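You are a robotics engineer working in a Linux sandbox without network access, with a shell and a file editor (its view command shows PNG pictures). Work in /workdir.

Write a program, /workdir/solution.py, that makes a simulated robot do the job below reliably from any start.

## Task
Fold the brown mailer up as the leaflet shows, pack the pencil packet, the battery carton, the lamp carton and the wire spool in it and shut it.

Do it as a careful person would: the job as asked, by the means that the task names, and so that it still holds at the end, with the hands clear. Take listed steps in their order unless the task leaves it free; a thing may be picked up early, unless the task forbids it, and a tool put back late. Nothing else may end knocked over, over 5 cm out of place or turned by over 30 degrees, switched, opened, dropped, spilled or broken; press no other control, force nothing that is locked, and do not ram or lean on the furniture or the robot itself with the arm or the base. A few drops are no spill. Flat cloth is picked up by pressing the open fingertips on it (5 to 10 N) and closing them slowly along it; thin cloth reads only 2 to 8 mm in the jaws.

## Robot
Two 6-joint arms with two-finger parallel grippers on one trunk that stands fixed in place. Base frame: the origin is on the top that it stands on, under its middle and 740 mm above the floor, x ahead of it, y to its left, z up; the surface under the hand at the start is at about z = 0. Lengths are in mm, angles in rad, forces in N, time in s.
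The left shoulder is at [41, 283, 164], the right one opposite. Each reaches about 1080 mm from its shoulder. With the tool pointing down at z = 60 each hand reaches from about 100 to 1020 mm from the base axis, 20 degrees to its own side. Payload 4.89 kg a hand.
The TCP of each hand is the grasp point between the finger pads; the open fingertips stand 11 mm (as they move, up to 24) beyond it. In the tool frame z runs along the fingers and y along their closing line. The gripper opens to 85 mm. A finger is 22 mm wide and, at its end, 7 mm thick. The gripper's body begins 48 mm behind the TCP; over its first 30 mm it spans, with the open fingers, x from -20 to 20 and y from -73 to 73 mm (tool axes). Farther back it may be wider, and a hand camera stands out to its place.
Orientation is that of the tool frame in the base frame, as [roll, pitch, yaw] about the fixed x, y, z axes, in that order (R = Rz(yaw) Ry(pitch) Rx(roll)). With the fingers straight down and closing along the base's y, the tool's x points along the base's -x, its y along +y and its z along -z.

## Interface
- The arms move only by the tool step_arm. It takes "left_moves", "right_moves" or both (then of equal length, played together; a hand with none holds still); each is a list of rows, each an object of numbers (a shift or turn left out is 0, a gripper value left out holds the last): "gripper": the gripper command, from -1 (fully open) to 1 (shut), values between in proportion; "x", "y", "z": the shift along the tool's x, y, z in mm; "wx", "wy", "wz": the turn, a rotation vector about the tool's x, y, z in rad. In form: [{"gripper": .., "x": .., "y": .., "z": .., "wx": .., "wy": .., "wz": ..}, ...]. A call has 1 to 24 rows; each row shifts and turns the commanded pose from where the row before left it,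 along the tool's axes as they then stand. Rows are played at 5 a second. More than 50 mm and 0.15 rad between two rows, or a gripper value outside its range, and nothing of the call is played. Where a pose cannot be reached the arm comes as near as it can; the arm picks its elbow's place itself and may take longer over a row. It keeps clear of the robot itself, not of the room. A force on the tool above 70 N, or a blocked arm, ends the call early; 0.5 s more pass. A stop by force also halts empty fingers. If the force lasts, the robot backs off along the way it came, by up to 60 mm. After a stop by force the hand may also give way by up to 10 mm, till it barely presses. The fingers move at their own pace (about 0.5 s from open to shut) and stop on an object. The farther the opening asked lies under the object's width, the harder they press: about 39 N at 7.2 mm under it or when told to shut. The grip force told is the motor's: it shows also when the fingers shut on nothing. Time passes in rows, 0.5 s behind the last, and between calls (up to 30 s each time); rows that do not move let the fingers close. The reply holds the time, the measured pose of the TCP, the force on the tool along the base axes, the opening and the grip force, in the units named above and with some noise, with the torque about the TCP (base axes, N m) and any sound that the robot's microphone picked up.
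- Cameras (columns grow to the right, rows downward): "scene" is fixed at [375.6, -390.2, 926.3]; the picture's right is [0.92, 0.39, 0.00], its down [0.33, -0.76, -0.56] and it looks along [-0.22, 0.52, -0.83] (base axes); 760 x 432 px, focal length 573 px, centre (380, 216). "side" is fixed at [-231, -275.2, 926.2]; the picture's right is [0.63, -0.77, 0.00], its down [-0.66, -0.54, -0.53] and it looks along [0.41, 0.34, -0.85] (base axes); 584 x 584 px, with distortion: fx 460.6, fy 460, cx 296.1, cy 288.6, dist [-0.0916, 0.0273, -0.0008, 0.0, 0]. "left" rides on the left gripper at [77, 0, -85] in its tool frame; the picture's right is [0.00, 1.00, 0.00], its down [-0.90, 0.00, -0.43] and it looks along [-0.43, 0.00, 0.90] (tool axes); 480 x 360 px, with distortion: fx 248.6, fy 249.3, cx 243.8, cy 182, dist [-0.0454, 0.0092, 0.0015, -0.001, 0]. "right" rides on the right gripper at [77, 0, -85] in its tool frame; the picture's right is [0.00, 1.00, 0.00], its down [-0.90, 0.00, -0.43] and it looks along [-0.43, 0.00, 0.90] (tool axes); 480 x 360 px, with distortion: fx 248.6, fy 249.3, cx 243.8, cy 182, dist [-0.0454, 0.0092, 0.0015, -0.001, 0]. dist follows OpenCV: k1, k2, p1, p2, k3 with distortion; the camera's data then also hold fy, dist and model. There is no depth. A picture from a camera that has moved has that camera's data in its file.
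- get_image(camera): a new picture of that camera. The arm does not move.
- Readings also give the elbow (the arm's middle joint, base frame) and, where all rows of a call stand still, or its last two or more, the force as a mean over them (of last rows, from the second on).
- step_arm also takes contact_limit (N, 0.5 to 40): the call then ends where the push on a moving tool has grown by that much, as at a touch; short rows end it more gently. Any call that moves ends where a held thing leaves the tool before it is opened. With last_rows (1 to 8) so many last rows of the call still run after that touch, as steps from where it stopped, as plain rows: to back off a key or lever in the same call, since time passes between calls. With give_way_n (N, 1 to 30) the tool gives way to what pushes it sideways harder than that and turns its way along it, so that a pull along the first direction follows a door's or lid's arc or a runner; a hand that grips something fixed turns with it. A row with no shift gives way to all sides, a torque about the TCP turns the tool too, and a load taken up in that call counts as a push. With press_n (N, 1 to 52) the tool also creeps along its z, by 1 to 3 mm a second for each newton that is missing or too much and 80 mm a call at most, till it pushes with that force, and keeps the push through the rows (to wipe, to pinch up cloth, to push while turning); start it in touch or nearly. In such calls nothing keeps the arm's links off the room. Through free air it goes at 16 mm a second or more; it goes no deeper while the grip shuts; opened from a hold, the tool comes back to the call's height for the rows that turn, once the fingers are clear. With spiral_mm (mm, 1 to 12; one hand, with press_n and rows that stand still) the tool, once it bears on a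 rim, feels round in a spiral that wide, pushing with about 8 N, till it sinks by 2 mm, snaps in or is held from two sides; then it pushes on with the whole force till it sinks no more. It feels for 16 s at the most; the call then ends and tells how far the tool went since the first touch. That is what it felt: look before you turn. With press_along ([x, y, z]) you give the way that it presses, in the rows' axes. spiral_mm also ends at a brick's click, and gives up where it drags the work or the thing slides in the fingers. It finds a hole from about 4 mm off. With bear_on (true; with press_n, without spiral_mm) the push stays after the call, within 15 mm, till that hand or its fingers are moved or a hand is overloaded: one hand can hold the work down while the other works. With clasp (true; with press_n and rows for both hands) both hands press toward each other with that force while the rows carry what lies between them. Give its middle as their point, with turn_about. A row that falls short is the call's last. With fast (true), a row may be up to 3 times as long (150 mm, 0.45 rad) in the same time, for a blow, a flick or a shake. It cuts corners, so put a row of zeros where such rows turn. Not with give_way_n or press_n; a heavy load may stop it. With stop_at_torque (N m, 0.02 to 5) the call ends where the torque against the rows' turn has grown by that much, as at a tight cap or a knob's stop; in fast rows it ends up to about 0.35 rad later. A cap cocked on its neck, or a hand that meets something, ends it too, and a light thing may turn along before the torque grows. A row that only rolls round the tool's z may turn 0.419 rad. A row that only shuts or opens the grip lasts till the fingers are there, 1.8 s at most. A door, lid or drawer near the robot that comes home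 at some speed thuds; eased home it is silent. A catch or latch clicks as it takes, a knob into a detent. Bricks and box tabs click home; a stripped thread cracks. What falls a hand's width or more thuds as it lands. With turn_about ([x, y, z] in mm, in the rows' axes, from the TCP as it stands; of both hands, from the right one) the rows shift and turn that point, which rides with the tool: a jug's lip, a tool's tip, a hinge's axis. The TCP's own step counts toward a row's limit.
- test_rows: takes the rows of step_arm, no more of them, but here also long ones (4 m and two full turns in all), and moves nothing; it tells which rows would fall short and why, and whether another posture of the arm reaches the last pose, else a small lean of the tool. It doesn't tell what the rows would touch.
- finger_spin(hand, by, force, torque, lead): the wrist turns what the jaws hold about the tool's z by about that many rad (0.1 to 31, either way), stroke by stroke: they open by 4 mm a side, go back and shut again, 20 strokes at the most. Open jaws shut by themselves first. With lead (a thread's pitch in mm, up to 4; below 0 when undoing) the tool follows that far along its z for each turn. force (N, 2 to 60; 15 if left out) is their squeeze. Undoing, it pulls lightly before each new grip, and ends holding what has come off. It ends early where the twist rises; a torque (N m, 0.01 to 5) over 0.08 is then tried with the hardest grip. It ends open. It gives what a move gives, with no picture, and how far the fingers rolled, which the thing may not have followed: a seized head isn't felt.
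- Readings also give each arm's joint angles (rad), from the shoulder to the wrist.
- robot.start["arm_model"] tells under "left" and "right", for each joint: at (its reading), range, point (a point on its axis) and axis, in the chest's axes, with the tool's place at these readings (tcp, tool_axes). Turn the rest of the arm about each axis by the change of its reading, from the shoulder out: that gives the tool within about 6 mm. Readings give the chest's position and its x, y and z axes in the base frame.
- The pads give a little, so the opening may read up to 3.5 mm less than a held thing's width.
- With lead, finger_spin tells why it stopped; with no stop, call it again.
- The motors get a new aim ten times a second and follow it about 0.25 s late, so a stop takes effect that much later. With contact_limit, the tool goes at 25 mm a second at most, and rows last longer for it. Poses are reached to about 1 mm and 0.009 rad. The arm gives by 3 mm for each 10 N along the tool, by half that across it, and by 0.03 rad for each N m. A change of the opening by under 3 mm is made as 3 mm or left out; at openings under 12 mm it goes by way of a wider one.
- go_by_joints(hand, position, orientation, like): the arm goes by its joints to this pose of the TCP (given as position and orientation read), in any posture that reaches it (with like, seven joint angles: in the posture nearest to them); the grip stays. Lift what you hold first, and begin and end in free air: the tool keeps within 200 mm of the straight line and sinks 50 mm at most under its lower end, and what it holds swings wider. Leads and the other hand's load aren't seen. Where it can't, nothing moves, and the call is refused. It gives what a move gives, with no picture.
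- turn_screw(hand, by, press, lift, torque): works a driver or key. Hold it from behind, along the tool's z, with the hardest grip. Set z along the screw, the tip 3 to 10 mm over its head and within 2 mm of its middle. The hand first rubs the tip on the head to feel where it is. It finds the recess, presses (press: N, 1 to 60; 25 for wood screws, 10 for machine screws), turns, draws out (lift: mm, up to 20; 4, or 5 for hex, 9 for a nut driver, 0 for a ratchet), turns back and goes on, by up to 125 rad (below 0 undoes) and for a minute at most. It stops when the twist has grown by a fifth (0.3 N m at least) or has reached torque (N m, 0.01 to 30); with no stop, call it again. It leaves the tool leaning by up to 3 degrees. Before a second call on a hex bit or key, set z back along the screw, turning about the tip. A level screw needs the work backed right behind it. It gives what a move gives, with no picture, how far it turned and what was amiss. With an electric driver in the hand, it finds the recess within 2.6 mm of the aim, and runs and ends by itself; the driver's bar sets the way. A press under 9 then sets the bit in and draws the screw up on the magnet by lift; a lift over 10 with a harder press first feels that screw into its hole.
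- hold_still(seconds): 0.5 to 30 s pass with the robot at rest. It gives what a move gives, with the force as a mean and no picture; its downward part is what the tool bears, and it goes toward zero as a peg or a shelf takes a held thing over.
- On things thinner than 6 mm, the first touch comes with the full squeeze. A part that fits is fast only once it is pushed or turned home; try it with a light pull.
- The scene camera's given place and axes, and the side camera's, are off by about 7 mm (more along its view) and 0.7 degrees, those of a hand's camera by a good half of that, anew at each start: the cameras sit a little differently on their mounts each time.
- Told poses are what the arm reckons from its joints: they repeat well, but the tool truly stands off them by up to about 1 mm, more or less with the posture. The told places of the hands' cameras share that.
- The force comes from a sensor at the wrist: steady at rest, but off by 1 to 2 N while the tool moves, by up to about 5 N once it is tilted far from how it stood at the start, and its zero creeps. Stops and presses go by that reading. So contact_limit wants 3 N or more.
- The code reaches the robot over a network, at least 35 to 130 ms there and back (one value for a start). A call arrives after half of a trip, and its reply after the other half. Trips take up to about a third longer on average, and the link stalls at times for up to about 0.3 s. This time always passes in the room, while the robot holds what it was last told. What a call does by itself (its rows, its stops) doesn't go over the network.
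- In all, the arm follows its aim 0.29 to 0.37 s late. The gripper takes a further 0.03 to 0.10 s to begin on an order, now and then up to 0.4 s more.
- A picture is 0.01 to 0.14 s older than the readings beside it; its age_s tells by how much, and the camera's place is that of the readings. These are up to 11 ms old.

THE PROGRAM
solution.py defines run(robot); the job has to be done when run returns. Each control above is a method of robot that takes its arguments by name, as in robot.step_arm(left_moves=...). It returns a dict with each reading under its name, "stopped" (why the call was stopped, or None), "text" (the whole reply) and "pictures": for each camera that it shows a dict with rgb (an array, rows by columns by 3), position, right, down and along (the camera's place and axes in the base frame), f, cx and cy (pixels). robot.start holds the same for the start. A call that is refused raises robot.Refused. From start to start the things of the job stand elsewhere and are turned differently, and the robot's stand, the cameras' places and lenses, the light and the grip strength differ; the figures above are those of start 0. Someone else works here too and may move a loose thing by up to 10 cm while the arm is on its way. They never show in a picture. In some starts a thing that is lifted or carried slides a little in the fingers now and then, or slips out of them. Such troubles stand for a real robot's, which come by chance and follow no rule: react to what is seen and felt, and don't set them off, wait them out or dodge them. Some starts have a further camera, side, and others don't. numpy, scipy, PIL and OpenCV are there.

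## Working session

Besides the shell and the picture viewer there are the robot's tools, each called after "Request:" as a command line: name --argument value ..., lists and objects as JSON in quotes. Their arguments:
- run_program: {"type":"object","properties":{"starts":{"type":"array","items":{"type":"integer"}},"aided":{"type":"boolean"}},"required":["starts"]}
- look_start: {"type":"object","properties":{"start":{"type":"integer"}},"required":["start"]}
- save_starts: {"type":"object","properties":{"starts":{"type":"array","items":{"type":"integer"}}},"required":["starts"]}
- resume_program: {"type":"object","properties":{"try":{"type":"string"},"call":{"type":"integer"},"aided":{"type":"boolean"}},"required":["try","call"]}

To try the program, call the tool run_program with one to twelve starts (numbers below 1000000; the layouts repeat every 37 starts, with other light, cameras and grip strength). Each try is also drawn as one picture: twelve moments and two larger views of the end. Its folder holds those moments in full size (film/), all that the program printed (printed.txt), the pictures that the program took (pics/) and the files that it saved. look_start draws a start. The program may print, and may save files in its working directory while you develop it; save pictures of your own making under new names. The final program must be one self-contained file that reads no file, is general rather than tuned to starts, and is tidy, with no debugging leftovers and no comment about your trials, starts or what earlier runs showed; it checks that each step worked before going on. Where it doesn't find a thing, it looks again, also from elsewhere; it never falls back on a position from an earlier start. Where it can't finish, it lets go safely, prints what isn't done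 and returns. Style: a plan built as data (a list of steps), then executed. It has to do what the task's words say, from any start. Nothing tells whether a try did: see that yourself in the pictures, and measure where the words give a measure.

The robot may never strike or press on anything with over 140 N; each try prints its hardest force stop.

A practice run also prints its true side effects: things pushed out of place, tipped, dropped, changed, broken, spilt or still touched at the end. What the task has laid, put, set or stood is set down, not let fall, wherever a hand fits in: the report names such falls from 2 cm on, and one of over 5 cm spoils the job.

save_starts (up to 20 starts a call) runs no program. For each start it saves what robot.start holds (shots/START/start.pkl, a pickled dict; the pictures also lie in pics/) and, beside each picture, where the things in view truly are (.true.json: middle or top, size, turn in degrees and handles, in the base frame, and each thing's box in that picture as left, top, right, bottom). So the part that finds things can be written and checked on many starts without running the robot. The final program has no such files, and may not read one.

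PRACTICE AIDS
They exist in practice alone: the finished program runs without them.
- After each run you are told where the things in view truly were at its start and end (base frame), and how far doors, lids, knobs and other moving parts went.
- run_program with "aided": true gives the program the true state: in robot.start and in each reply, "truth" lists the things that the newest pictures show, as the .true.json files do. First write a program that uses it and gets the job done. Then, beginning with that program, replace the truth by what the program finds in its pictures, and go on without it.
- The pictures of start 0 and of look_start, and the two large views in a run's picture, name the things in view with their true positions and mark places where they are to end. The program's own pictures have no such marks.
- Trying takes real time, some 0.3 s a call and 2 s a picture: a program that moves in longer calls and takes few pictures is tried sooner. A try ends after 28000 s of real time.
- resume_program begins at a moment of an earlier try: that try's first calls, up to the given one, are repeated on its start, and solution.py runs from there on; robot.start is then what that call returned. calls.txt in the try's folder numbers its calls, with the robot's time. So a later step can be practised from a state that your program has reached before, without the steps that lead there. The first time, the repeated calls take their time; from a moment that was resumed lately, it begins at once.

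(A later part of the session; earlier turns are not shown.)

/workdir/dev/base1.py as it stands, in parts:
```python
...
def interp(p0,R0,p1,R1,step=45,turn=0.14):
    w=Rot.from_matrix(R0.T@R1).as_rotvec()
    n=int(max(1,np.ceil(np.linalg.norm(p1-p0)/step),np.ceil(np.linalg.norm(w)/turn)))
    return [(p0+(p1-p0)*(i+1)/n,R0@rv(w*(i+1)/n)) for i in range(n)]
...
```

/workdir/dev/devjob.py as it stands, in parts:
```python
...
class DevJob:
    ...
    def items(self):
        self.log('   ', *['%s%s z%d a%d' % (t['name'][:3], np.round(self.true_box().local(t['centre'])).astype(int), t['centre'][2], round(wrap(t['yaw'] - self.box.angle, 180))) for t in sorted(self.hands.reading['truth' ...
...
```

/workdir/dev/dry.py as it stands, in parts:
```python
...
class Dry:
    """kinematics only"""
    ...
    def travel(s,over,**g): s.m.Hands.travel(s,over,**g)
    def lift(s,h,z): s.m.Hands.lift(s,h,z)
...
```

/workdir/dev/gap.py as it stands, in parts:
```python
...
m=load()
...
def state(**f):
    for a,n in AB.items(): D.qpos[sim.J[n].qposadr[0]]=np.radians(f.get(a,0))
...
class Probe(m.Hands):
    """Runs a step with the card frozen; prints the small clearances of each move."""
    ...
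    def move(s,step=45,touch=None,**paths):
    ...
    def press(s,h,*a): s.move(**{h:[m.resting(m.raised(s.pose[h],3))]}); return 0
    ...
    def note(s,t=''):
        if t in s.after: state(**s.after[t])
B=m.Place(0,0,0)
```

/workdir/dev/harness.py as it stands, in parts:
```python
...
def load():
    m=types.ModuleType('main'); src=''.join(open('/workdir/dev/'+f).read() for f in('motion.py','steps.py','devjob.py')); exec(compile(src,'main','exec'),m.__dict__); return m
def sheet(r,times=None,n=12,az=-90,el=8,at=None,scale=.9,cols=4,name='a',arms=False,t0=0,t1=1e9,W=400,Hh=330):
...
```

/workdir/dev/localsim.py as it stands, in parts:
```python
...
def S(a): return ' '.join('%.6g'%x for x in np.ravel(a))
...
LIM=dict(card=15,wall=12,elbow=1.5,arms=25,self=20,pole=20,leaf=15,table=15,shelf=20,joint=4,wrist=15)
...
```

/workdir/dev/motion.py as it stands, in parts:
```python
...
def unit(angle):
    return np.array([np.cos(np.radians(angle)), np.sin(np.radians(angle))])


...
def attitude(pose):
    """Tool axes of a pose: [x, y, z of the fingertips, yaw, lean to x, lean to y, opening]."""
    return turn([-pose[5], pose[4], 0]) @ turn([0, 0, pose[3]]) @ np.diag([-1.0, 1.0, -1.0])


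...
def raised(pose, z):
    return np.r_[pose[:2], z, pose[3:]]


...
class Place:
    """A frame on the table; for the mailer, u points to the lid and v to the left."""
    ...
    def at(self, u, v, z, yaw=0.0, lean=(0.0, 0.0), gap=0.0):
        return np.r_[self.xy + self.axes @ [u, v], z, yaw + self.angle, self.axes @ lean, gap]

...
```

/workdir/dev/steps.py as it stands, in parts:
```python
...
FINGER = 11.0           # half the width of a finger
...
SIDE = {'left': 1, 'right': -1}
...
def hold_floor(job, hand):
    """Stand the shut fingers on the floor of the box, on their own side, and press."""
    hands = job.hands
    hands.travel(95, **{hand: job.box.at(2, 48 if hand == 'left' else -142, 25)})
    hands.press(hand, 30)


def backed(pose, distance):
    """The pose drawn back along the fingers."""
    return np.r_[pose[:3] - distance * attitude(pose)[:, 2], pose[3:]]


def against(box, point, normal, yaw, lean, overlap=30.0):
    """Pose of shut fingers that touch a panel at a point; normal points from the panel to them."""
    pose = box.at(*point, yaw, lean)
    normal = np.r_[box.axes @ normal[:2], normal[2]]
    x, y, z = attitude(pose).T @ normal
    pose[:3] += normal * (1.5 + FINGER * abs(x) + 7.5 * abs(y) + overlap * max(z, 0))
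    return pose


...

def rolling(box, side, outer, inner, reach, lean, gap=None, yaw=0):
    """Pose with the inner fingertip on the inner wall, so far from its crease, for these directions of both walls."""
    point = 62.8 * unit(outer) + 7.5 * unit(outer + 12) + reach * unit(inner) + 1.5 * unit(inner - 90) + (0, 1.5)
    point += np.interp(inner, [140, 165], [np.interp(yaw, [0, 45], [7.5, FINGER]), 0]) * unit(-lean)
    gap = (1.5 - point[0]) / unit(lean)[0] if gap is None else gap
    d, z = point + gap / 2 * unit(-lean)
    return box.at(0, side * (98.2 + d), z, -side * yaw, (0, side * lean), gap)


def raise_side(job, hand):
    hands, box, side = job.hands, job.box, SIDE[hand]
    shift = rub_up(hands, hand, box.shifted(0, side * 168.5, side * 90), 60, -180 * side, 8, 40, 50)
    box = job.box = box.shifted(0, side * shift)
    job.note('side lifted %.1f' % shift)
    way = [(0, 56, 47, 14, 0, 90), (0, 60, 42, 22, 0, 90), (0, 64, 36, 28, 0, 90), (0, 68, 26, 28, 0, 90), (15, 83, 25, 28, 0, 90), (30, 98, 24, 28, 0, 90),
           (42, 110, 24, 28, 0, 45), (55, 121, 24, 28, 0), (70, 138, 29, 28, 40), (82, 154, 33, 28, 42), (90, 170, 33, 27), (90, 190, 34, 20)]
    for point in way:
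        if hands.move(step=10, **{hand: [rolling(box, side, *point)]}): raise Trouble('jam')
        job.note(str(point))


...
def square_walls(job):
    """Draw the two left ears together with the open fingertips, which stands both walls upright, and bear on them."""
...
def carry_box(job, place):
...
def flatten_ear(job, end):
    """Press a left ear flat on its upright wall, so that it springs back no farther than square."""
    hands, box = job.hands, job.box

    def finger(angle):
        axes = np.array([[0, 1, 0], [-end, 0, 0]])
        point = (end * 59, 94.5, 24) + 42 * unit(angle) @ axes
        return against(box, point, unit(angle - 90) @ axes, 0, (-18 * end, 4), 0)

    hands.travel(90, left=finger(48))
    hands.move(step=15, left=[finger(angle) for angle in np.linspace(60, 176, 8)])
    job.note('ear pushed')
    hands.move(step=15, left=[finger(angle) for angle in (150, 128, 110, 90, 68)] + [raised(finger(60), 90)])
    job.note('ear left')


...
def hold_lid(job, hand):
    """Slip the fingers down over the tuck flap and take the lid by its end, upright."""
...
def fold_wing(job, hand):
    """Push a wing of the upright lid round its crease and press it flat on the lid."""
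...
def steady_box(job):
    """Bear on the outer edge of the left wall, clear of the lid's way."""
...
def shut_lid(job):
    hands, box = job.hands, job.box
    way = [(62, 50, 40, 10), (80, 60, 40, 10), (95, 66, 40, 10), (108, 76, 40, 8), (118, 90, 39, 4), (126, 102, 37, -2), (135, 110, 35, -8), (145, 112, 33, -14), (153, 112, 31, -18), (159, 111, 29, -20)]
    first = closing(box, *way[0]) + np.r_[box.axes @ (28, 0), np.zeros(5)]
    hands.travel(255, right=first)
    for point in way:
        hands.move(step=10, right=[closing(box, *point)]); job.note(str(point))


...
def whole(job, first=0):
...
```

```bash
cd /workdir/dev; python3 - <<'E'
s=open('steps.py').read()
a=s.index("def against(box"); b=s.index("def rolling(box")
s=s[:a]+'''def against(box, point, normal, yaw, lean, overlap=30.0, gap=0.0):
    """Pose of fingers that touch a panel at a point; normal points from the panel to them.

    Open fingers touch it with the one that stands nearer to the front of the box."""
    pose = box.at(*point, yaw, lean, gap)
    normal = np.r_[box.axes @ normal[:2], normal[2]]
    axes = attitude(pose)
    x, y, z = axes.T @ normal
    pose[:3] += normal * (1.5 + FINGER * abs(x) + (3.75 if gap else 7.5) * abs(y) + overlap * max(z, 0))
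    if gap:
        pose[:3] += (gap / 2 + 3.75) * axes[:, 1] * np.sign(axes[:2, 1] @ box.axes[:, 0])
    return pose


# Yaw, lean (along u, outward) and opening of the hand that folds an ear: as it starts, and from half way on.
EAR_ATTITUDES = {('right', -1): ((90, -4, 5, 0), (0, 0, 14, 0)), ('right', 1): ((90, -10, 28, 0), (0, 0, 12, 0)),
                 ('left', -1): ((90, 21, 0, 70), (90, 16, 4, 28)), ('left', 1): ((90, -12, 28, 0), (0, 0, 4, 0))}


def fold_ear(job, hand, end):
    """Push an ear round its upright crease till it nearly lies on its wall; end is -1 in front, 1 at the back."""
    hands, box, side = job.hands, job.box, SIDE[hand]
    first, last = np.array(EAR_ATTITUDES[hand, end]) * (-side, 1, side, 1)
    up, inward, out = np.array([[end * 0.34, 0, 0.94], [-end * 0.94, 0, 0.34], [0, side, 0]])

    def finger(angle, reach=42):
        along, normal = unit(angle) @ [out, inward], unit(angle - 90) @ [out, inward]
        point = (end * 59, side * 94.5, 1.5) + np.interp(angle, [0, 60, 100, 140], [40, 24, 16, 9]) * up + reach * along
        yaw, *lean, gap = first + np.interp(angle, [10, 80], [0, 1]) * (last - first)
        return against(box, point, normal, yaw, lean, 16, gap)

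    start = finger(-26) - np.r_[12 * box.axes @ inward[:2], np.zeros(5)]
    beside = start + np.r_[(32 if end > 0 else 0) * box.axes @ out[:2], np.zeros(5)]
    hands.lift(hand, 110)
    hands.travel(110, **{hand: backed(beside, 70) if end > 0 else raised(start, 70)})
    hands.move(step=15, **{hand: [beside, start]})
    hands.move(step=15, **{hand: [finger(angle) for angle in np.linspace(-5, 162, 11)]})
    job.note('ear pushed')
    hands.move(step=15, **{hand: [finger(angle) for angle in (145, 128, 110, 90, 68)] + [backed(finger(60), 80)]})
    job.note('ear left')


'''+s[b:]
open('steps.py','w').write(s)
E
cat > g1.py <<'E'
from gap import *
import dry; localsim.LIM.update(self=60,elbow=15,arms=60)
for bw,fw,be,fe in((64,71,-10,-16),(60,67,-13,-19)):
  for hand in('right','left'):
    for end in(-1,1):
        h=hand[0]; S=dict(bw=bw,fw=fw,l=-10,lbe=be,rbe=be,lfe=fe,rfe=fe)
        if hand=='left': S.update(rbe=83,rfe=81)
        if end>0: S[h+'fe']=82
        state(**S); print(hand,end)
        j=Probe(B.at(8,145,170),B.at(8,-145,170),only=(1,2,3,4,5) if bw==64 else (1,2,3)); j.after={'ear pushed':{**S,h+('be' if end>0 else 'fe'):172}}
        if end>0: j.pose[hand]=B.at(-10,m.SIDE[hand]*134,110)
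        m.fold_ear(j,hand,end)
        if bw==64:
          for pl in ((258,189,-14),(262,194,-14)):
            P=m.Place(*pl); d=dry.Dry(m,P,P.at(8,145,170,0,(4,0)) if hand=='left' else P.at(2,48,3),P.at(2,-142,3) if hand=='left' else P.at(8,-145,170,0,(4,0))); m.fold_ear(d,hand,end); print('     ',d.out)
E
python3 g1.py; sed -n 82,118p localsim.py | cut -c1-220
```

```text
right -1
  move 4 rfe:-1(brkb@0)
      ['ear pushed: elbow=3(l) arms=18(knuck-knuck)', 'ear left: arms=20(knuck-knuck) elbow=3(l)']
      ['ear pushed: elbow=3(l) arms=18(knuck-knuck)', 'ear left: arms=20(knuck-knuck) elbow=3(l)']
right 1
  move 3 rlw:2(lnkb@1)
  move 4 rbe:-1(padb@2) rlw:2(lnkb@0)
      ['ear pushed: elbow=3(l) arms=13(knuck-knuck)', 'ear left: arms=15(knuck-knuck) elbow=3(l)']
      ['ear pushed: elbow=3(l) arms=13(knuck-knuck)', 'ear left: arms=15(knuck-knuck) elbow=3(l)']
left -1
  move 3 low:-1(pada@0)
  move 4 low:-1(brka@0) lfe:-1(padb@1)
      ['ear pushed: elbow=4(l) self=48(l:knuck-shoulder)', 'ear left: elbow=11(l)']
      ['ear pushed: self=50(l:knuck-shoulder) elbow=4(l)', 'ear left: elbow=12(l)']
left 1
  move 3 llw:1(lnka@1)
  move 4 lbe:-1(padb@1) llw:3(lnka@0)
      ['ear pushed: elbow=5(l) leaf=1(l:knuck)', 'ear left: elbow=5(l)']
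      ['ear pushed: elbow=5(l) leaf=0(l:knuck)', 'ear left: elbow=6(l)']
right -1
right 1
  move 3 rbe:5(brka@1) rlw:0(lnkb@1)
left -1
  move 3 low:-1(pada@0)
left 1
  move 3 lbe:4(brkb@1) llw:1(lnka@1)
def leaflets():
    L=[]
    for f in sorted(glob.glob('/workdir/shots/*/pics/000_side.true.json')):
        for t in json.load(open(f))['things']:
            if t['name']=='mailer leaflet': L.append((*t['centre'][:2],np.radians(t['yaw']+90)))
    return np.array(L)
LEAF=leaflets()
def leafd(P):
    d=P[:,None,:2]-LEAF[None,:,:2]; c,s=np.cos(LEAF[:,2]),np.sin(LEAF[:,2]); u=d[...,0]*c+d[...,1]*s; v=-d[...,0]*s+d[...,1]*c; z=P[:,2:3]
    t=np.clip(((u+96)*96+z*265)/(96**2+265**2),0,1); du=u+96-96*t; dz=z-265*t
    inside=(du>0)&(z<265)
    return np.hypot(np.where(inside,0,np.hypot(du,dz)),np.maximum(abs(v)-210,0)).min(1)
SELF=[(a,b) for a in('w2','w3','cam','rear','knuck','fing') for b in('base','shoulder','upper')]+[('w1','base'),('w1','shoulder'),('cam','fore'),('w3','fore'),('cam','w1')]
def clearance(arms,q):
    C={h:caps(arms[h],q[h],h) for h in H}; out={}
    def put(k,v,n):
        if v<out.get(k,(1e9,))[0]: out[k]=(v,n)
    for a,(p,r,ra) in C['left'].items():
        for b,(s,t,rb) in C['right'].items():
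            if np.abs(p+r-s-t).max()<900: put('arms',segd(p,r,s,t)-ra-rb,a+'-'+b)
    for h in H:
        c=C[h]
        for a,b in SELF: put('self',segd(*c[a][:2],*c[b][:2])-c[a][2]-c[b][2],h[0]+':'+a+'-'+b)
        for a,(p,r,ra) in c.items():
            if a in('base','shoulder'): continue
            for b,(s,t,rb) in POLE.items(): put('pole',segd(p,r,s,t)-ra-rb,h[0]+':'+a)
            put('leaf',leafd(np.linspace(p,r,5)).min()-ra,h[0]+':'+a)
            if a not in('fing','knuck'): put('table',min(p[2],r[2])-ra,h[0]+':'+a)
            put('wall',min(p[1],r[1])-ra+630,h[0]+':'+a)
            for pt in(p,r): put('shelf',np.hypot(max(405-pt[0],0),max(630-pt[2],0))-ra,h[0]+':'+a)
        mg=np.degrees(arms[h].margin(q[h])); put('joint',mg.min(),h[0]+':'+str(mg.argmin()))
        put('elbow',np.degrees(2.76-abs(q[h][2])),h[0])
        put('wrist',np.degrees(min(abs(q[h][4]),np.pi-abs(q[h][4]))),h[0])
    return out
LIM=dict(card=15,wall=12,elbow=1.5,arms=25,self=20,pole=20,leaf=15,table=15,shelf=20,joint=4,wrist=15)
class Refused(Exception): pass
class LocalRobot:
```

```bash
cd /workdir/dev; sed -i "s/('left', -1): ((90, 21, 0, 70), (90, 16, 4, 28))/('left', -1): ((90, 22, 0, 52), (90, 17, 4, 28))/; s/start = finger(-26) - np.r_\[12 \* box.axes @ inward\[:2\], np.zeros(5)\]/start = finger(-26) - np.r_[11 * box.axes @ inward[:2], 3 * min(end, 0), np.zeros(4)]/; s/(32 if end > 0 else 0) \* box.axes/(28 if end > 0 else 0) * box.axes/; s/((90, -10, 28, 0), (0, 0, 12, 0))/((90, -10, 32, 0), (0, 0, 12, 0))/; s/((90, -12, 28, 0), (0, 0, 4, 0))/((90, -14, 32, 0), (0, 0, 4, 0))/" steps.py; python3 g1.py
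```

```text
right -1
  move 4 rfe:-1(brkb@0)
      ['ear pushed: elbow=3(l) arms=18(knuck-knuck)', 'ear left: arms=20(knuck-knuck) elbow=3(l)']
      ['ear pushed: elbow=3(l) arms=18(knuck-knuck)', 'ear left: arms=20(knuck-knuck) elbow=3(l)']
right 1
  move 3 rlw:6(lnkb@1)
  move 4 rbe:-1(pada@0) rlw:7(lnkb@0)
      ['ear pushed: elbow=3(l) arms=13(knuck-knuck)', 'ear left: arms=15(knuck-knuck) elbow=3(l)']
      ['ear pushed: elbow=3(l) arms=13(knuck-knuck)', 'ear left: arms=15(knuck-knuck) elbow=3(l)']
left -1
  move 3 lfe:1(pada@0) low:4(pada@0)
  move 4 lfe:-1(padb@1) low:4(pada@0)
      ['ear pushed: elbow=5(l) self=43(l:knuck-shoulder)', 'ear left: elbow=12(l)']
      ['ear pushed: self=46(l:knuck-shoulder) elbow=5(l)', 'ear left: elbow=12(l)']
left 1
  move 3 lbe:7(brkb@1) llw:6(lnka@1)
  move 4 lbe:-1(padb@1)
      ['ear pushed: elbow=4(l) leaf=6(l:knuck)', 'ear left: elbow=5(l)']
      ['ear pushed: elbow=5(l) leaf=3(l:fing)', 'ear left: elbow=5(l)']
right -1
right 1
  move 3 rbe:4(brka@1) rlw:5(lnkb@1)
left -1
  move 3 lfe:3(pada@0) low:4(pada@0)
left 1
  move 3 lbe:2(brkb@1) llw:5(lnka@1)
```

```bash
cd /workdir/dev; python3 - <<'E'
s=open('steps.py').read()
s=s.replace("    start = finger(-26) - np.r_[11 * box.axes @ inward[:2], 3 * min(end, 0), np.zeros(4)]\n","    start = finger(-26) + np.r_[box.axes[:, 0] * (-3 if first[3] else 11 * end), 4 * (end < 0), np.zeros(4)]\n")
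s=s.replace("((90, -14, 32, 0), (0, 0, 4, 0))","((90, -12, 32, 0), (0, 0, 4, 0))")
open('steps.py','w').write(s)
E
sed -i 's/limit=7/limit=11/' gap.py; python3 g1.py | grep -v "^      "
```

```text
right -1
  move 4 rfe:-1(brka@2)
  move 5 rfe:10(pada@0)
right 1
  move 3 rbe:9(brka@1) rlw:6(lnkb@1)
  move 4 rbe:-1(pada@0) rlw:7(lnkb@0)
left -1
  move 3 lfe:8(pada@0) low:5(pada@0)
  move 4 lfe:-1(padb@1) low:5(pada@0)
  move 5 lfe:9(brkb@0)
left 1
  move 3 lbe:8(brkb@1) llw:6(lnka@1)
  move 4 lbe:-1(pada@1) llw:7(lnka@0)
right -1
  move 3 rfe:10(brkb@0)
right 1
  move 3 rbe:4(brka@1) rlw:4(lnkb@1)
left -1
  move 3 lfe:5(padb@0) low:5(pada@0)
left 1
  move 3 lbe:4(brkb@1) llw:5(lnka@1)
```

```bash
cd /workdir/dev; cat > g2.py <<'E'
from gap import *
def go(name,S,L,R,f,only=None,limit=9,after={}):
    print(name); state(**S); j=Probe(L,R,only=only,limit=limit); j.after={k:{**S,**v} for k,v in after.items()}; m.job_note=j.note; f(j)
S=dict(bw=63,l=-10,lbe=-10,rbe=-10)
go('front hold',S,B.at(60,150,255,-46),B.at(-120,-90,80,180),lambda j:(j.travel(250,left=B.at(17,13,25,-12,(4,10))),j.press('left')))
S.update(fw=71,lfe=-16,rfe=-16)
go('hold left',S,B.at(17,13,3,-12,(4,10)),B.at(8,-145,170),lambda j:m.hold_floor(j,'left'))
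S.update(rbe=83,rfe=81)
go('hold right',S,B.at(2,48,3),B.at(8,-145,170,0,(4,0)),lambda j:(j.travel(120,left=B.at(0,90,120)),m.hold_floor(j,'right'),j.travel(110,left=B.at(8,145,170,0,(4,0)))))
S.update(lbe=80,lfe=82)
go('hold left 2',S,B.at(8,145,170,0,(4,0)),B.at(2,-142,3),lambda j:(j.lift('right',60),m.hold_floor(j,'left'),j.travel(110,right=B.at(8,-145,170,0,(4,0)))))
S.update(row=103,rwt=31,riw=42,rbe=122,rfe=128)
go('square',S,B.at(2,48,3),B.at(8,-145,170),lambda j:m.square_walls(j),only=(1,))
S.update(row=90,rwt=92,riw=87,rbe=90,rfe=90,fw=90,bw=90,l=-12,lbe=70,lfe=69)
go('carry',S,B.at(0,101,100,-90),B.at(0,-87,80),lambda j:(j.travel(110,left=B.at(8,145,170,0,(4,0))),m.carry_box(j,B)),only=(1,2,3))
for e,k in((-1,'lfe'),(1,'lbe')): go('flatten',S,B.at(8,145,170,0,(4,0)),B.at(0,-94,25),lambda j:m.flatten_ear(j,e),after={'ear pushed':{k:172}})
S.update(low=90,lwt=93,liw=86,lbe=90,lfe=90,l=-14)
for l in (-8,-16):
  S['l']=l; go('hold lid',S,B.at(0,150,250,-45),B.at(90,-170,220),lambda j:m.hold_lid(j,'left'),only=(1,2),limit=20)
S['l']=-1
go('wing',S,B.at(61,58,165,-90),B.at(90,-170,220),lambda j:m.fold_wing(j,'right'),after={'wing pushed':dict(rlw=172)})
S['rlw']=89; S['l']=-4
go('hold lid',S,B.at(70,170,200),B.at(70,-105,250),lambda j:m.hold_lid(j,'right'),only=(1,2),limit=20)
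S['l']=-1
go('wing',S,B.at(70,170,200),B.at(61,-58,165,90),lambda j:m.fold_wing(j,'left'),after={'wing pushed':dict(llw=172)})
S['llw']=89
go('steady',S,B.at(8,145,170,0,(4,0)),B.at(61,-58,165,90),lambda j:m.steady_box(j),limit=15)
S.update(l=-12,tf=59)
go('shut',S,B.at(-10,102,58,-90,(0,24)),B.at(20,-40,240,90,(-45,0),40),lambda j:m.shut_lid(j),only=(1,2),limit=15)
E
python3 g2.py
```

```text
front hold
hold left
hold right
  move 3 row:-0(padb@0) rwt:7(brkb@0)
hold left 2
  move 1 row:4(padb@0)
square
carry
flatten
  move 1 lfe:8(folb@2)
  move 2 lfe:-1(brkb@1) llw:-1(rear@2) lbe:4(lnka@3) l:-1(rear@5) tf:6(wrist@4) fw:3(pada@7)
  move 3 fw:6(pada@0) lfe:-0(padb@0) l:-1(rear@1) llw:-1(rear@4) tf:6(wrist@1) lbe:3(lnka@3)
flatten
  move 1 lbe:6(folb@2)
  move 2 lbe:-1(brkb@1) lfe:5(lnka@3) bw:4(pada@7) l:8(lnka@7)
  move 3 bw:7(pada@0) lbe:0(padb@0) lfe:5(lnka@3)
hold lid
hold lid
  move 2 tf:17(pada@0)
wing
  move 2 rlw:-1(pada@3) l:1(padb@11) tf:7(lnka@11)
  move 3 l:4(padb@0) rlw:-1(pada@0)
hold lid
  move 1 tf:18(pada@1)
wing
  move 2 llw:-1(padb@3) l:1(pada@11) tf:7(lnkb@11)
  move 3 l:4(pada@0) llw:-1(padb@0)
steady
  move 1 llw:8(brka@1) lwt:15(pada@2)
  move 2 llw:12(lnka@0) low:-1(padb@0) lwt:-1(padb@0) liw:-0(pada@0) lfe:7(padb@0) lbe:15(pada@0)
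shut
```

```bash
cd /workdir/dev
sed -i "s/hands.travel(90, left=finger(48))/hands.travel(90, left=finger(40))/; s/        job.note(str(point))\$/        pass/; s/; job.note(str(point))//" steps.py
./mk <<'E'
whole(job)
E
```

```text
(no output)
```

Request:
run_program --starts '[0,3,8,12,15]' --aided true

```text
start 0: the program ran to its end; ended at 707 s after 419 calls; force stops 0; side effects: none; picture: runs/081_start0/film.png
truly, at the start (base frame, mm): brown mailer middle [96.0, 219.0, 2.0], turned -126.0 degrees; pencil packet middle [222.0, -148.0, 13.0], turned -87.0 degrees; brown mailer inside top [99.0, 216.0, 3.0], turned -126.0 degrees; battery carton middle [160.0, -137.0, 14.0], turned -95.0 degrees; lamp carton middle [97.0, -159.0, 13.0], turned -84.0 degrees; wire spool middle [32.0, -142.0, 14.0], turned -90.0 degrees; mailer leaflet middle [535.0, 141.0, 133.0], turned -93.0 degrees; brown mailer left lid wing middle [307.0, 202.0, 2.0], turned to 0.0 degrees (shut 90.0, open 0.0); grey work board middle [555.0, 155.0, 700.0], turned -90.0 degrees; brown mailer tuck flap middle [311.0, 63.0, 2.0], turned to -0.0 degrees (shut 90.0, open 0.0); spindle cap middle [475.0, -131.0, 700.0], turned 90.0 degrees; locking disc middle [475.0, -73.0, 696.0], turned -90.0 degrees; brown mailer left back ear middle [240.0, 264.0, 2.0], turned to 0.0 degrees (shut 90.0, open 0.0); orange t-shirt middle [359.0, -441.0, 39.0], its own corners (two of the hem, then the upper outer ends) [[419.0, -417.0, 5.0], [368.0, -464.0, 5.0], [251.0, -431.0, 5.0], [334.0, -402.0, 5.0]], the middle of its top edge [343.0, -419.0, 80.0], 17% lying open; brown mailer lid middle [242.0, 113.0, 2.0], turned to -0.0 degrees (shut 90.0, open 0.0); rotor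 hub middle [475.0, -15.0, 701.0], turned -90.0 degrees
truly, at the end (base frame, mm): brown mailer middle [276.0, 98.0, 2.0], turned -97.0 degrees; pencil packet middle [290.0, 164.0, 12.0], turned -4.0 degrees; brown mailer inside top [280.0, 98.0, 3.0], turned -97.0 degrees; battery carton middle [295.0, 38.0, 13.0], turned 2.0 degrees; lamp carton middle [301.0, 109.0, 12.0], turned -8.0 degrees; wire spool middle [249.0, 74.0, 13.0], turned -109.0 degrees; brown mailer right wall top middle [264.0, 4.0, 64.0], turned to 92.5 degrees (shut 90.0, open 0.0); brown mailer left wall top middle [288.0, 193.0, 64.0], turned to 93.1 degrees (shut 90.0, open 0.0); brown mailer right back ear middle [296.0, 0.0, 31.0], turned to 89.5 degrees (shut 90.0, open 0.0); brown mailer right lid wing middle [265.0, 11.0, 39.0], turned to 89.1 degrees (shut 90.0, open 0.0); brown mailer right outer wall middle [263.0, 0.0, 33.0], turned to 89.6 degrees (shut 90.0, open 0.0); brown mailer right inner wall middle [264.0, 8.0, 33.0], turned to 86.8 degrees (shut 90.0, open 0.0); brown mailer left lid wing middle [288.0, 185.0, 39.0], turned to 89.1 degrees (shut 90.0, open 0.0); brown mailer left outer wall middle [289.0, 196.0, 33.0], turned to 89.6 degrees (shut 90.0, open 0.0); brown mailer left inner wall middle [288.0, 189.0, 33.0], turned to 86.3 degrees (shut 90.0, open 0.0); brown mailer left back ear middle [320.0, 188.0, 31.0], turned to 89.5 degrees (shut 90.0, open 0.0)
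truly, parts that move: brown mailer left lid wing turns from 90 (shut) to 0 (open) degrees: 0 at the start, -0.2 to 172 on the way, 89.1 at the end; brown mailer tuck flap turns from 90 (shut) to 0 (open) degrees: -0 at the start, -42 to 116.9 on the way, 88.5 at the end; brown mailer left back ear turns from 90 (shut) to 0 (open) degrees: 0 at the start, -28.1 to 172 on the way, 89.5 at the end; brown mailer lid turns from 90 (shut) to 0 (open) degrees: -0 at the start, -60.2 to 91.1 on the way, 91.1 at the end; brown mailer left inner wall turns from 90 (shut) to 0 (open) degrees: 0 at the start, -0.1 to 109 on the way, 86.3 at the end; brown mailer left wall top turns from 90 (shut) to 0 (open) degrees: 0 at the start, -0.1 to 99 on the way, 93.1 at the end; brown mailer left outer wall turns from 90 (shut) to 0 (open) degrees: -0 at the start, -0 to 90.4 on the way, 89.6 at the end; brown mailer back wall turns from 90 (shut) to 0 (open) degrees: -0 at the start, -0 to 147.7 on the way, 89.3 at the end

start 3: the program ran to its end; ended at 416 s after 219 calls; force stops 0; side effects: kit box left front ear is still touched; kit box right side is still touched; kit box right inner is still touched; picture: runs/081_start3/film.png
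truly, at the start (base frame, mm): brown mailer middle [104.0, 230.0, 2.0], turned -104.0 degrees; pencil packet middle [215.0, -165.0, 13.0], turned -87.0 degrees; brown mailer inside top [108.0, 229.0, 3.0], turned -104.0 degrees; battery carton middle [153.0, -153.0, 14.0], turned -95.0 degrees; lamp carton middle [90.0, -175.0, 13.0], turned -84.0 degrees; wire spool middle [25.0, -157.0, 14.0], turned -90.0 degrees; mailer leaflet middle [594.0, 143.0, 133.0], turned -99.0 degrees; brown mailer tuck flap middle [361.0, 167.0, 2.0], turned to -0.0 degrees (shut 90.0, open 0.0); brown mailer left lid wing middle [305.0, 294.0, 2.0], turned to 0.0 degrees (shut 90.0, open 0.0); locking disc middle [475.0, -73.0, 696.0], turned -90.0 degrees; brown mailer lid middle [278.0, 187.0, 2.0], turned to -0.0 degrees (shut 90.0, open 0.0); rotor hub middle [475.0, -15.0, 701.0], turned -90.0 degrees; brown mailer left back ear middle [219.0, 327.0, 2.0], turned to 0.0 degrees (shut 90.0, open 0.0); brown mailer back wall middle [192.0, 208.0, 2.0], turned to -0.0 degrees (shut 90.0, open 0.0); brown mailer right lid wing middle [252.0, 80.0, 2.0], turned to 0.0 degrees (shut 90.0, open 0.0)
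truly, at the end (base frame, mm): brown mailer middle [256.0, 191.0, 2.0], turned -102.0 degrees; pencil packet middle [215.0, -165.0, 13.0], turned -87.0 degrees; brown mailer inside top [260.0, 190.0, 3.0], turned -102.0 degrees; battery carton middle [153.0, -153.0, 14.0], turned -95.0 degrees; lamp carton middle [90.0, -175.0, 13.0], turned -84.0 degrees; wire spool middle [25.0, -157.0, 14.0], turned -90.0 degrees; brown mailer right outer wall middle [236.0, 95.0, 33.0], turned to 90.3 degrees (shut 90.0, open 0.0); brown mailer right inner wall middle [237.0, 101.0, 37.0], turned to 118.1 degrees (shut 90.0, open 0.0); brown mailer right wall top middle [236.0, 98.0, 66.0], turned to 61.6 degrees (shut 90.0, open 0.0); brown mailer right front ear middle [203.0, 105.0, 33.0], turned to 89.9 degrees (shut 90.0, open 0.0); brown mailer right back ear middle [273.0, 90.0, 35.0], turned to 89.9 degrees (shut 90.0, open 0.0); brown mailer left back ear middle [316.0, 286.0, 35.0], turned to 66.8 degrees (shut 90.0, open 0.0); brown mailer left front ear middle [243.0, 297.0, 33.0], turned to 75.6 degrees (shut 90.0, open 0.0); brown mailer left outer wall middle [283.0, 318.0, 2.0], turned to 0.8 degrees (shut 90.0, open 0.0); brown mailer left lid wing middle [362.0, 281.0, 120.0], turned to 0.2 degrees (shut 90.0, open 0.0); brown mailer left wall top middle [290.0, 352.0, 3.0], turned to 0.1 degrees (shut 90.0, open 0.0)
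truly, parts that move: brown mailer tuck flap turns from 90 (shut) to 0 (open) degrees: -0 at the start, -41.7 to 104.2 on the way, 0.7 at the end; brown mailer left lid wing turns from 90 (shut) to 0 (open) degrees: 0 at the start, 0 to 0.3 on the way, 0.2 at the end; brown mailer lid turns from 90 (shut) to 0 (open) degrees: -0 at the start, -58.8 to 89.2 on the way, -8.1 at the end; brown mailer left back ear turns from 90 (shut) to 0 (open) degrees: 0 at the start, -26.2 to 160.3 on the way, 66.8 at the end; brown mailer back wall turns from 90 (shut) to 0 (open) degrees: -0 at the start, -0 to 147.1 on the way, 61.6 at the end; brown mailer right lid wing turns from 90 (shut) to 0 (open) degrees: 0 at the start, 0 to 0.2 on the way, 0.2 at the end; brown mailer right back ear turns from 90 (shut) to 0 (open) degrees: 0 at the start, -26.2 to 162.6 on the way, 89.9 at the end; brown mailer left outer wall turns from 90 (shut) to 0 (open) degrees: -0 at the start, -0 to 2 on the way, 0.8 at the end

start 8: the program ran to its end; ended at 746 s after 426 calls; force stops 0; side effects: none; picture: runs/081_start8/film.png
truly, at the start (base frame, mm): brown mailer middle [142.0, 238.0, 2.0], turned -119.0 degrees; pencil packet middle [210.0, -182.0, 13.0], turned -87.0 degrees; brown mailer inside top [146.0, 236.0, 3.0], turned -119.0 degrees; battery carton middle [148.0, -170.0, 14.0], turned -95.0 degrees; lamp carton middle [85.0, -191.0, 13.0], turned -84.0 degrees; wire spool middle [20.0, -173.0, 14.0], turned -90.0 degrees; mailer leaflet middle [589.0, 145.0, 133.0], turned -88.0 degrees; calculator middle [620.0, -475.0, 10.0], turned -102.0 degrees; brown mailer left lid wing middle [353.0, 247.0, 2.0], turned to 0.0 degrees (shut 90.0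, open 0.0); orange t-shirt middle [359.0, -441.0, 39.0], its own corners (two of the hem, then the upper outer ends) [[419.0, -417.0, 5.0], [368.0, -464.0, 5.0], [251.0, -431.0, 5.0], [334.0, -402.0, 5.0]], the middle of its top edge [343.0, -419.0, 80.0], 17% lying open; brown mailer tuck flap middle [374.0, 109.0, 2.0], turned to -0.0 degrees (shut 90.0, open 0.0); brown mailer left back ear middle [279.0, 300.0, 2.0], turned to 0.0 degrees (shut 90.0, open 0.0); brown mailer lid middle [299.0, 151.0, 2.0], turned to -0.0 degrees (shut 90.0, open 0.0); shirt tub middle [340.0, -455.0, 35.0], turned 0.0 degrees; brown mailer back wall middle [222.0, 194.0, 2.0], turned to -0.0 degrees (shut 90.0, open 0.0); brown mailer left inner wall middle [239.0, 412.0, 2.0], turned to 0.0 degrees (shut 90.0, open 0.0)
truly, at the end (base frame, mm): brown mailer middle [275.0, 100.0, 2.0], turned -96.0 degrees; pencil packet middle [290.0, 158.0, 12.0], turned -6.0 degrees; brown mailer inside top [279.0, 100.0, 3.0], turned -96.0 degrees; battery carton middle [293.0, 39.0, 13.0], turned 2.0 degrees; lamp carton middle [299.0, 111.0, 12.0], turned -6.0 degrees; wire spool middle [247.0, 77.0, 13.0], turned -109.0 degrees; brown mailer right wall top middle [265.0, 6.0, 64.0], turned to 92.7 degrees (shut 90.0, open 0.0); brown mailer left wall top middle [285.0, 195.0, 64.0], turned to 93.5 degrees (shut 90.0, open 0.0); brown mailer right back ear middle [297.0, 2.0, 31.0], turned to 89.5 degrees (shut 90.0, open 0.0); brown mailer right lid wing middle [266.0, 13.0, 39.0], turned to 89.0 degrees (shut 90.0, open 0.0); brown mailer right outer wall middle [264.0, 2.0, 33.0], turned to 89.6 degrees (shut 90.0, open 0.0); brown mailer right inner wall middle [265.0, 10.0, 33.0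], turned to 86.6 degrees (shut 90.0, open 0.0); brown mailer left lid wing middle [285.0, 187.0, 39.0], turned to 89.1 degrees (shut 90.0, open 0.0); brown mailer left outer wall middle [286.0, 198.0, 33.0], turned to 89.6 degrees (shut 90.0, open 0.0); brown mailer left inner wall middle [285.0, 191.0, 33.0], turned to 85.9 degrees (shut 90.0, open 0.0); brown mailer left back ear middle [317.0, 191.0, 31.0], turned to 89.5 degrees (shut 90.0, open 0.0)
truly, parts that move: brown mailer left lid wing turns from 90 (shut) to 0 (open) degrees: 0 at the start, -0.2 to 172 on the way, 89.1 at the end; brown mailer tuck flap turns from 90 (shut) to 0 (open) degrees: -0 at the start, -42.3 to 117.2 on the way, 88.3 at the end; brown mailer left back ear turns from 90 (shut) to 0 (open) degrees: 0 at the start, -28 to 172 on the way, 89.5 at the end; brown mailer lid turns from 90 (shut) to 0 (open) degrees: -0 at the start, -59.7 to 91.3 on the way, 91.3 at the end; brown mailer back wall turns from 90 (shut) to 0 (open) degrees: -0 at the start, -0 to 147.6 on the way, 89.5 at the end; brown mailer left inner wall turns from 90 (shut) to 0 (open) degrees: 0 at the start, -0.1 to 108.2 on the way, 85.9 at the end; brown mailer left wall top turns from 90 (shut) to 0 (open) degrees: 0 at the start, -0.2 to 98.2 on the way, 93.5 at the end; brown mailer left outer wall turns from 90 (shut) to 0 (open) degrees: -0 at the start, -0 to 90.4 on the way, 89.6 at the end

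start 12: the program ran to its end; ended at 746 s after 438 calls; force stops 0; side effects: none; picture: runs/081_start12/film.png
truly, at the start (base frame, mm): brown mailer middle [83.0, 228.0, 2.0], turned -81.0 degrees; pencil packet middle [224.0, -159.0, 13.0], turned -86.0 degrees; brown mailer inside top [87.0, 229.0, 3.0], turned -81.0 degrees; battery carton middle [162.0, -148.0, 14.0], turned -94.0 degrees; lamp carton middle [99.0, -171.0, 13.0], turned -83.0 degrees; wire spool middle [34.0, -153.0, 14.0], turned -89.0 degrees; mailer leaflet middle [588.0, 203.0, 133.0], turned -82.0 degrees; brown mailer tuck flap middle [344.0, 271.0, 2.0], turned to -0.0 degrees (shut 90.0, open 0.0); orange t-shirt middle [359.0, -441.0, 39.0], its own corners (two of the hem, then the upper outer ends) [[419.0, -417.0, 5.0], [368.0, -464.0, 5.0], [251.0, -431.0, 5.0], [334.0, -402.0, 5.0]], the middle of its top edge [343.0, -419.0, 80.0], 17% lying open
truly, at the end (base frame, mm): brown mailer middle [274.0, 104.0, 2.0], turned -96.0 degrees; pencil packet middle [288.0, 160.0, 12.0], turned -6.0 degrees; brown mailer inside top [278.0, 104.0, 3.0], turned -96.0 degrees; battery carton middle [296.0, 47.0, 13.0], turned 7.0 degrees; lamp carton middle [300.0, 112.0, 12.0], turned -6.0 degrees; wire spool middle [246.0, 81.0, 13.0], turned -108.0 degrees; brown mailer right wall top middle [264.0, 10.0, 65.0], turned to 88.1 degrees (shut 90.0, open 0.0); brown mailer left wall top middle [285.0, 199.0, 64.0], turned to 94.2 degrees (shut 90.0, open 0.0); brown mailer right back ear middle [296.0, 6.0, 31.0], turned to 89.5 degrees (shut 90.0, open 0.0); brown mailer right lid wing middle [266.0, 17.0, 39.0], turned to 89.2 degrees (shut 90.0,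 open 0.0); brown mailer right outer wall middle [264.0, 6.0, 33.0], turned to 89.6 degrees (shut 90.0, open 0.0); brown mailer right inner wall middle [264.0, 14.0, 34.0], turned to 91.3 degrees (shut 90.0, open 0.0); brown mailer left lid wing middle [285.0, 191.0, 39.0], turned to 89.0 degrees (shut 90.0, open 0.0); brown mailer left outer wall middle [285.0, 202.0, 33.0], turned to 89.6 degrees (shut 90.0, open 0.0); brown mailer left inner wall middle [284.0, 195.0, 33.0], turned to 85.1 degrees (shut 90.0, open 0.0); brown mailer left back ear middle [317.0, 195.0, 31.0], turned to 89.5 degrees (shut 90.0, open 0.0)
truly, parts that move: brown mailer tuck flap turns from 90 (shut) to 0 (open) degrees: -0 at the start, -41.5 to 116.7 on the way, 88.3 at the end; brown mailer lid turns from 90 (shut) to 0 (open) degrees: -0 at the start, -61.4 to 91.3 on the way, 91.3 at the end; brown mailer right lid wing turns from 90 (shut) to 0 (open) degrees: 0 at the start, -0.1 to 172 on the way, 89.2 at the end; brown mailer left lid wing turns from 90 (shut) to 0 (open) degrees: 0 at the start, 0 to 172 on the way, 89 at the end; brown mailer back wall turns from 90 (shut) to 0 (open) degrees: -0 at the start, -0.1 to 147.8 on the way, 89.5 at the end; brown mailer right back ear turns from 90 (shut) to 0 (open) degrees: 0 at the start, -28 to 161.8 on the way, 89.5 at the end; brown mailer left back ear turns from 90 (shut) to 0 (open) degrees: 0 at the start, -28 to 172 on the way, 89.5 at the end; brown mailer right outer wall turns from 90 (shut) to 0 (open) degrees: -0 at the start, -0.1 to 100.8 on the way, 89.6 at the end

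start 15: the program ran to its end; ended at 316 s after 174 calls; force stops 0; side effects: kit box is still touched; picture: runs/081_start15/film.png
truly, at the start (base frame, mm): brown mailer middle [50.0, 188.0, 2.0], turned -80.0 degrees; pencil packet middle [210.0, -141.0, 13.0], turned -88.0 degrees; brown mailer inside top [54.0, 189.0, 3.0], turned -80.0 degrees; battery carton middle [148.0, -128.0, 14.0], turned -96.0 degrees; lamp carton middle [85.0, -149.0, 13.0], turned -85.0 degrees; wire spool middle [20.0, -131.0, 14.0], turned -91.0 degrees; mailer leaflet middle [572.0, 107.0, 133.0], turned -77.0 degrees; calculator middle [620.0, -475.0, 10.0], turned -102.0 degrees; orange t-shirt middle [359.0, -441.0, 39.0], its own corners (two of the hem, then the upper outer ends) [[419.0, -417.0, 5.0], [368.0, -464.0, 5.0], [251.0, -430.0, 5.0], [334.0, -402.0, 5.0]], the middle of its top edge [343.0, -419.0, 80.0], 17% lying open; wind scoop middle [589.0, -136.0, 713.0], turned -1.0 degrees
truly, at the end (base frame, mm): brown mailer middle [258.0, 190.0, 2.0], turned -103.0 degrees; pencil packet middle [211.0, -140.0, 13.0], turned -88.0 degrees; brown mailer inside top [262.0, 189.0, 3.0], turned -103.0 degrees; battery carton middle [149.0, -128.0, 14.0], turned -96.0 degrees; lamp carton middle [85.0, -149.0, 13.0], turned -85.0 degrees; wire spool middle [21.0, -130.0, 14.0], turned -91.0 degrees; brown mailer right inner wall middle [212.0, -4.0, 2.0], turned to -0.0 degrees (shut 90.0, open 0.0); brown mailer left front ear middle [237.0, 295.0, 39.0], turned to 83.6 degrees (shut 90.0, open 0.0); brown mailer right wall top middle [220.0, 29.0, 2.0], turned to 1.0 degrees (shut 90.0, open 0.0); brown mailer left back ear middle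 [328.0, 275.0, 40.0], turned to 80.5 degrees (shut 90.0, open 0.0); brown mailer front wall middle [190.0, 206.0, 31.0], turned to 71.0 degrees (shut 90.0, open 0.0); brown mailer left outer wall middle [288.0, 316.0, 2.0], turned to 0.0 degrees (shut 90.0, open 0.0); brown mailer back wall middle [329.0, 173.0, 30.0], turned to 64.1 degrees (shut 90.0, open 0.0); brown mailer right outer wall middle [228.0, 63.0, 2.0], turned to 0.0 degrees (shut 90.0, open 0.0); brown mailer left wall top middle [296.0, 350.0, 2.0], turned to -0.0 degrees (shut 90.0, open 0.0); brown mailer right front ear middle [192.0, 103.0, 39.0], turned to 80.4 degrees (shut 90.0, open 0.0)
truly, parts that move: brown mailer tuck flap turns from 90 (shut) to 0 (open) degrees: -0 at the start, -41.7 to 102.4 on the way, 0.9 at the end; brown mailer lid turns from 90 (shut) to 0 (open) degrees: -0 at the start, -59.8 to 88.3 on the way, -9.9 at the end; brown mailer left lid wing turns from 90 (shut) to 0 (open) degrees: 0 at the start, 0 to 0.1 on the way, 0.1 at the end; brown mailer right lid wing turns from 90 (shut) to 0 (open) degrees: 0 at the start, 0 to 0.3 on the way, 0.2 at the end; brown mailer back wall turns from 90 (shut) to 0 (open) degrees: -0 at the start, -0.1 to 147.3 on the way, 64.1 at the end; brown mailer right back ear turns from 90 (shut) to 0 (open) degrees: 0 at the start, -26.8 to 162.8 on the way, 83.1 at the end; brown mailer right outer wall turns from 90 (shut) to 0 (open) degrees: -0 at the start, -0.1 to 0.2 on the way, 0 at the end; brown mailer right wall top turns from 90 (shut) to 0 (open) degrees: 0 at the start, 0 to 1 on the way, 1 at the end
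```

```bash
cd /workdir; f(){ sed 's/  */ /g; s/ t0)/)/; s/\[ /[/g' | cut -c1-175; }; echo 3; grep -v CHECK runs/081_start3/log.txt | sed -n '/== ears/,$p' | f | head -16; echo 15; tail -8 runs/081_start15/log.txt | f; for s in 0 8 12; do echo $s; grep "landed\|drawn\|swung\|squeezed" runs/081_start$s/log.txt | head -4| f; done; grep -h JUMP runs/079*/log.txt runs/081*/log.txt; grep "CHECK ears" runs/081_start{3,15}/log.txt
```

```text
3
284.6 == ears (258 191 2|-13) rwt=1 rfe=82 rbe=83 fw=72 bw=64 lbe=82 L[0 1 0] R[-1 -2 29] 
293.8 look ears off [0. -1.] 0 (258 190 2|-13) lfe=83 lbe=82 bw=64 fw=72 l=-8 L[-1 1 28] R[0 1 0] 
306.9 bite 2.5 shift 0.2 (258 190 2|-13) lfe=83 lbe=82 rwt=1 bw=64 fw=72 rfe=82 L[-1 1 28] R[-2 -7 2] 
309.4 rubbed (258 190 2|-13) riw=24 lfe=83 lbe=82 bw=64 rwt=14 fw=72 rfe=82 L[0 1 28] R[-3 -11 6] 
317.0 bite 3.3 shift 0.2 (258 190 2|-13) riw=7 lfe=83 lbe=82 bw=64 fw=72 rfe=82 L[0 1 28] R[-1 -6 0] 
319.6 rubbed (258 190 2|-13) riw=38 lfe=83 lbe=82 rwt=14 bw=64 fw=72 rfe=82 L[0 1 28] R[-1 -3 1] 
319.6 side lifted 0.2 (258 190 2|-13) riw=38 lfe=83 lbe=82 rwt=14 bw=64 fw=72 rfe=82 L[0 1 28] R[-1 -3 1] 
344.8 landed (258 191 2|-13) rwt=34 riw=40 row=103 lbe=82 lfe=83 rbe=120 rfe=128 L[0 1 10]w86.4/5 R[-2 0 3] 
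371.5 drawn (258 191 2|-13) rwt=54 riw=36 lbe=78 lfe=80 L[0 2 5] R[-1 1 1] 
375.3 swung (259 193 2|-13) rwt=67 lbe=80 lfe=83 L[-1 0 5] R[0 2 1] 
381.9 squeezed (259 191 2|-13) riw=112 rwt=68 lfe=80 lbe=78 L[-1 0 5] R[0 2 0]w9.2/45 
387.0 pinched (259 190 2|-13 t1) riw=115 rwt=65 lfe=78 lbe=74 low=1 L[-1 2 2] R[0 0 0]w9.2/16 
388.8 dragged down (259 190 2|-13) riw=115 rwt=65 lfe=78 lbe=74 low=1 L[-1 2 2] R[-3 -5 20]w9.2/18 
395.2 pinched (259 189 4|-14 t2) riw=114 rwt=66 lfe=78 lbe=73 low=2 L[0 2 4] R[0 -1 0]w9.7/15 
397.0 dragged down (259 190 2|-14) riw=114 rwt=66 lfe=76 lbe=71 low=1 L[0 2 4] R[-1 -7 20]w9.2/39 
403.9 pinched (259 189 4|-13 t1) riw=118 rwt=61 lfe=76 lbe=71 low=2 L[0 2 4] R[0 -2 0]w9.7/17 
15
281.5 ear pushed (258 190 2|-13) lbe=158 rwt=1 rbe=83 rfe=80 bw=68 L[-1 1 0] R[-1 -1 29] 
284.9 ear left (258 190 2|-13) rwt=1 rbe=83 rfe=80 lbe=81 L[0 0 0] R[-1 -2 29] 
287.1 look ears off [0. 0.] 0 (258 190 2|-13) rwt=1 rbe=83 rfe=80 bw=64 fw=71 lbe=81 L[0 0 -1] R[-1 -1 29] 
287.1 == ears (258 190 2|-13) rwt=1 rbe=83 rfe=80 bw=64 fw=71 lbe=81 L[0 0 -1] R[-1 -1 29] 
CHECK ears call 152
297.1 look ears off [0. 0.] 0 (258 190 2|-13) lbe=80 fw=71 bw=64 l=-10 rbe=83 L[0 -2 26] R[0 0 0] 
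TROUBLE the edge of the card was not felt ["right joints allow a turn about the tool's z of: [3.491, -2.443]"]
315.5 trouble (258 190 2|-13) rwt=1 lbe=80 fw=71 bw=64 rfe=80 L[0 -1 26] R[0 0 0] 
0
338.2 landed (257 189 2|-14) rwt=32 riw=39 row=103 lfe=83 lbe=81 rbe=120 rfe=126 L[0 2 10]w86.3/4 R[0 -1 4] 
352.4 drawn (257 189 2|-14) rwt=52 riw=36 lfe=81 lbe=79 L[0 0 7] R[1 -2 3] 
355.3 swung (258 190 2|-14) rwt=99 riw=52 lfe=80 lbe=78 L[0 0 5] R[0 1 3] 
363.0 squeezed (257 188 2|-14) riw=107 rwt=74 lfe=75 lbe=74 L[1 0 5] R[-1 5 5]w9.6/39 
8
337.3 landed (258 190 2|-14) rwt=31 riw=44 row=100 lfe=82 lbe=80 rfe=117 rbe=112 L[-1 1 11] R[1 -1 5] 
377.0 drawn (258 191 2|-14) rwt=47 riw=40 lbe=79 lfe=81 L[-1 0 7] R[1 -1 4] 
381.3 swung (259 193 2|-14) rwt=99 riw=54 lfe=82 lbe=79 L[-2 -1 4] R[0 1 1] 
393.8 squeezed (258 190 2|-14) riw=99 rwt=81 lfe=71 lbe=70 L[0 -1 6] R[1 2 0]w9.2/37 ['heard: click, clickclock: 392.1'] 
12
335.1 landed (259 189 2|-13) rwt=33 riw=43 row=100 lbe=80 rbe=113 rfe=119 L[0 2 11]w86.6/4 R[0 0 4] 
370.1 drawn (259 190 2|-13) rwt=50 riw=40 lfe=82 lbe=79 L[-1 2 11] R[1 0 2] 
373.7 swung (259 190 2|-13) riw=79 rwt=73 lfe=82 lbe=80 L[0 1 6] R[0 1 2] 
379.2 squeezed (259 190 2|-14) riw=111 rwt=69 lfe=79 lbe=76 L[0 0 5] R[1 3 0]w9.2/34 
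runs/081_start3/log.txt:CHECK ears call 148
runs/081_start15/log.txt:CHECK ears call 152
```

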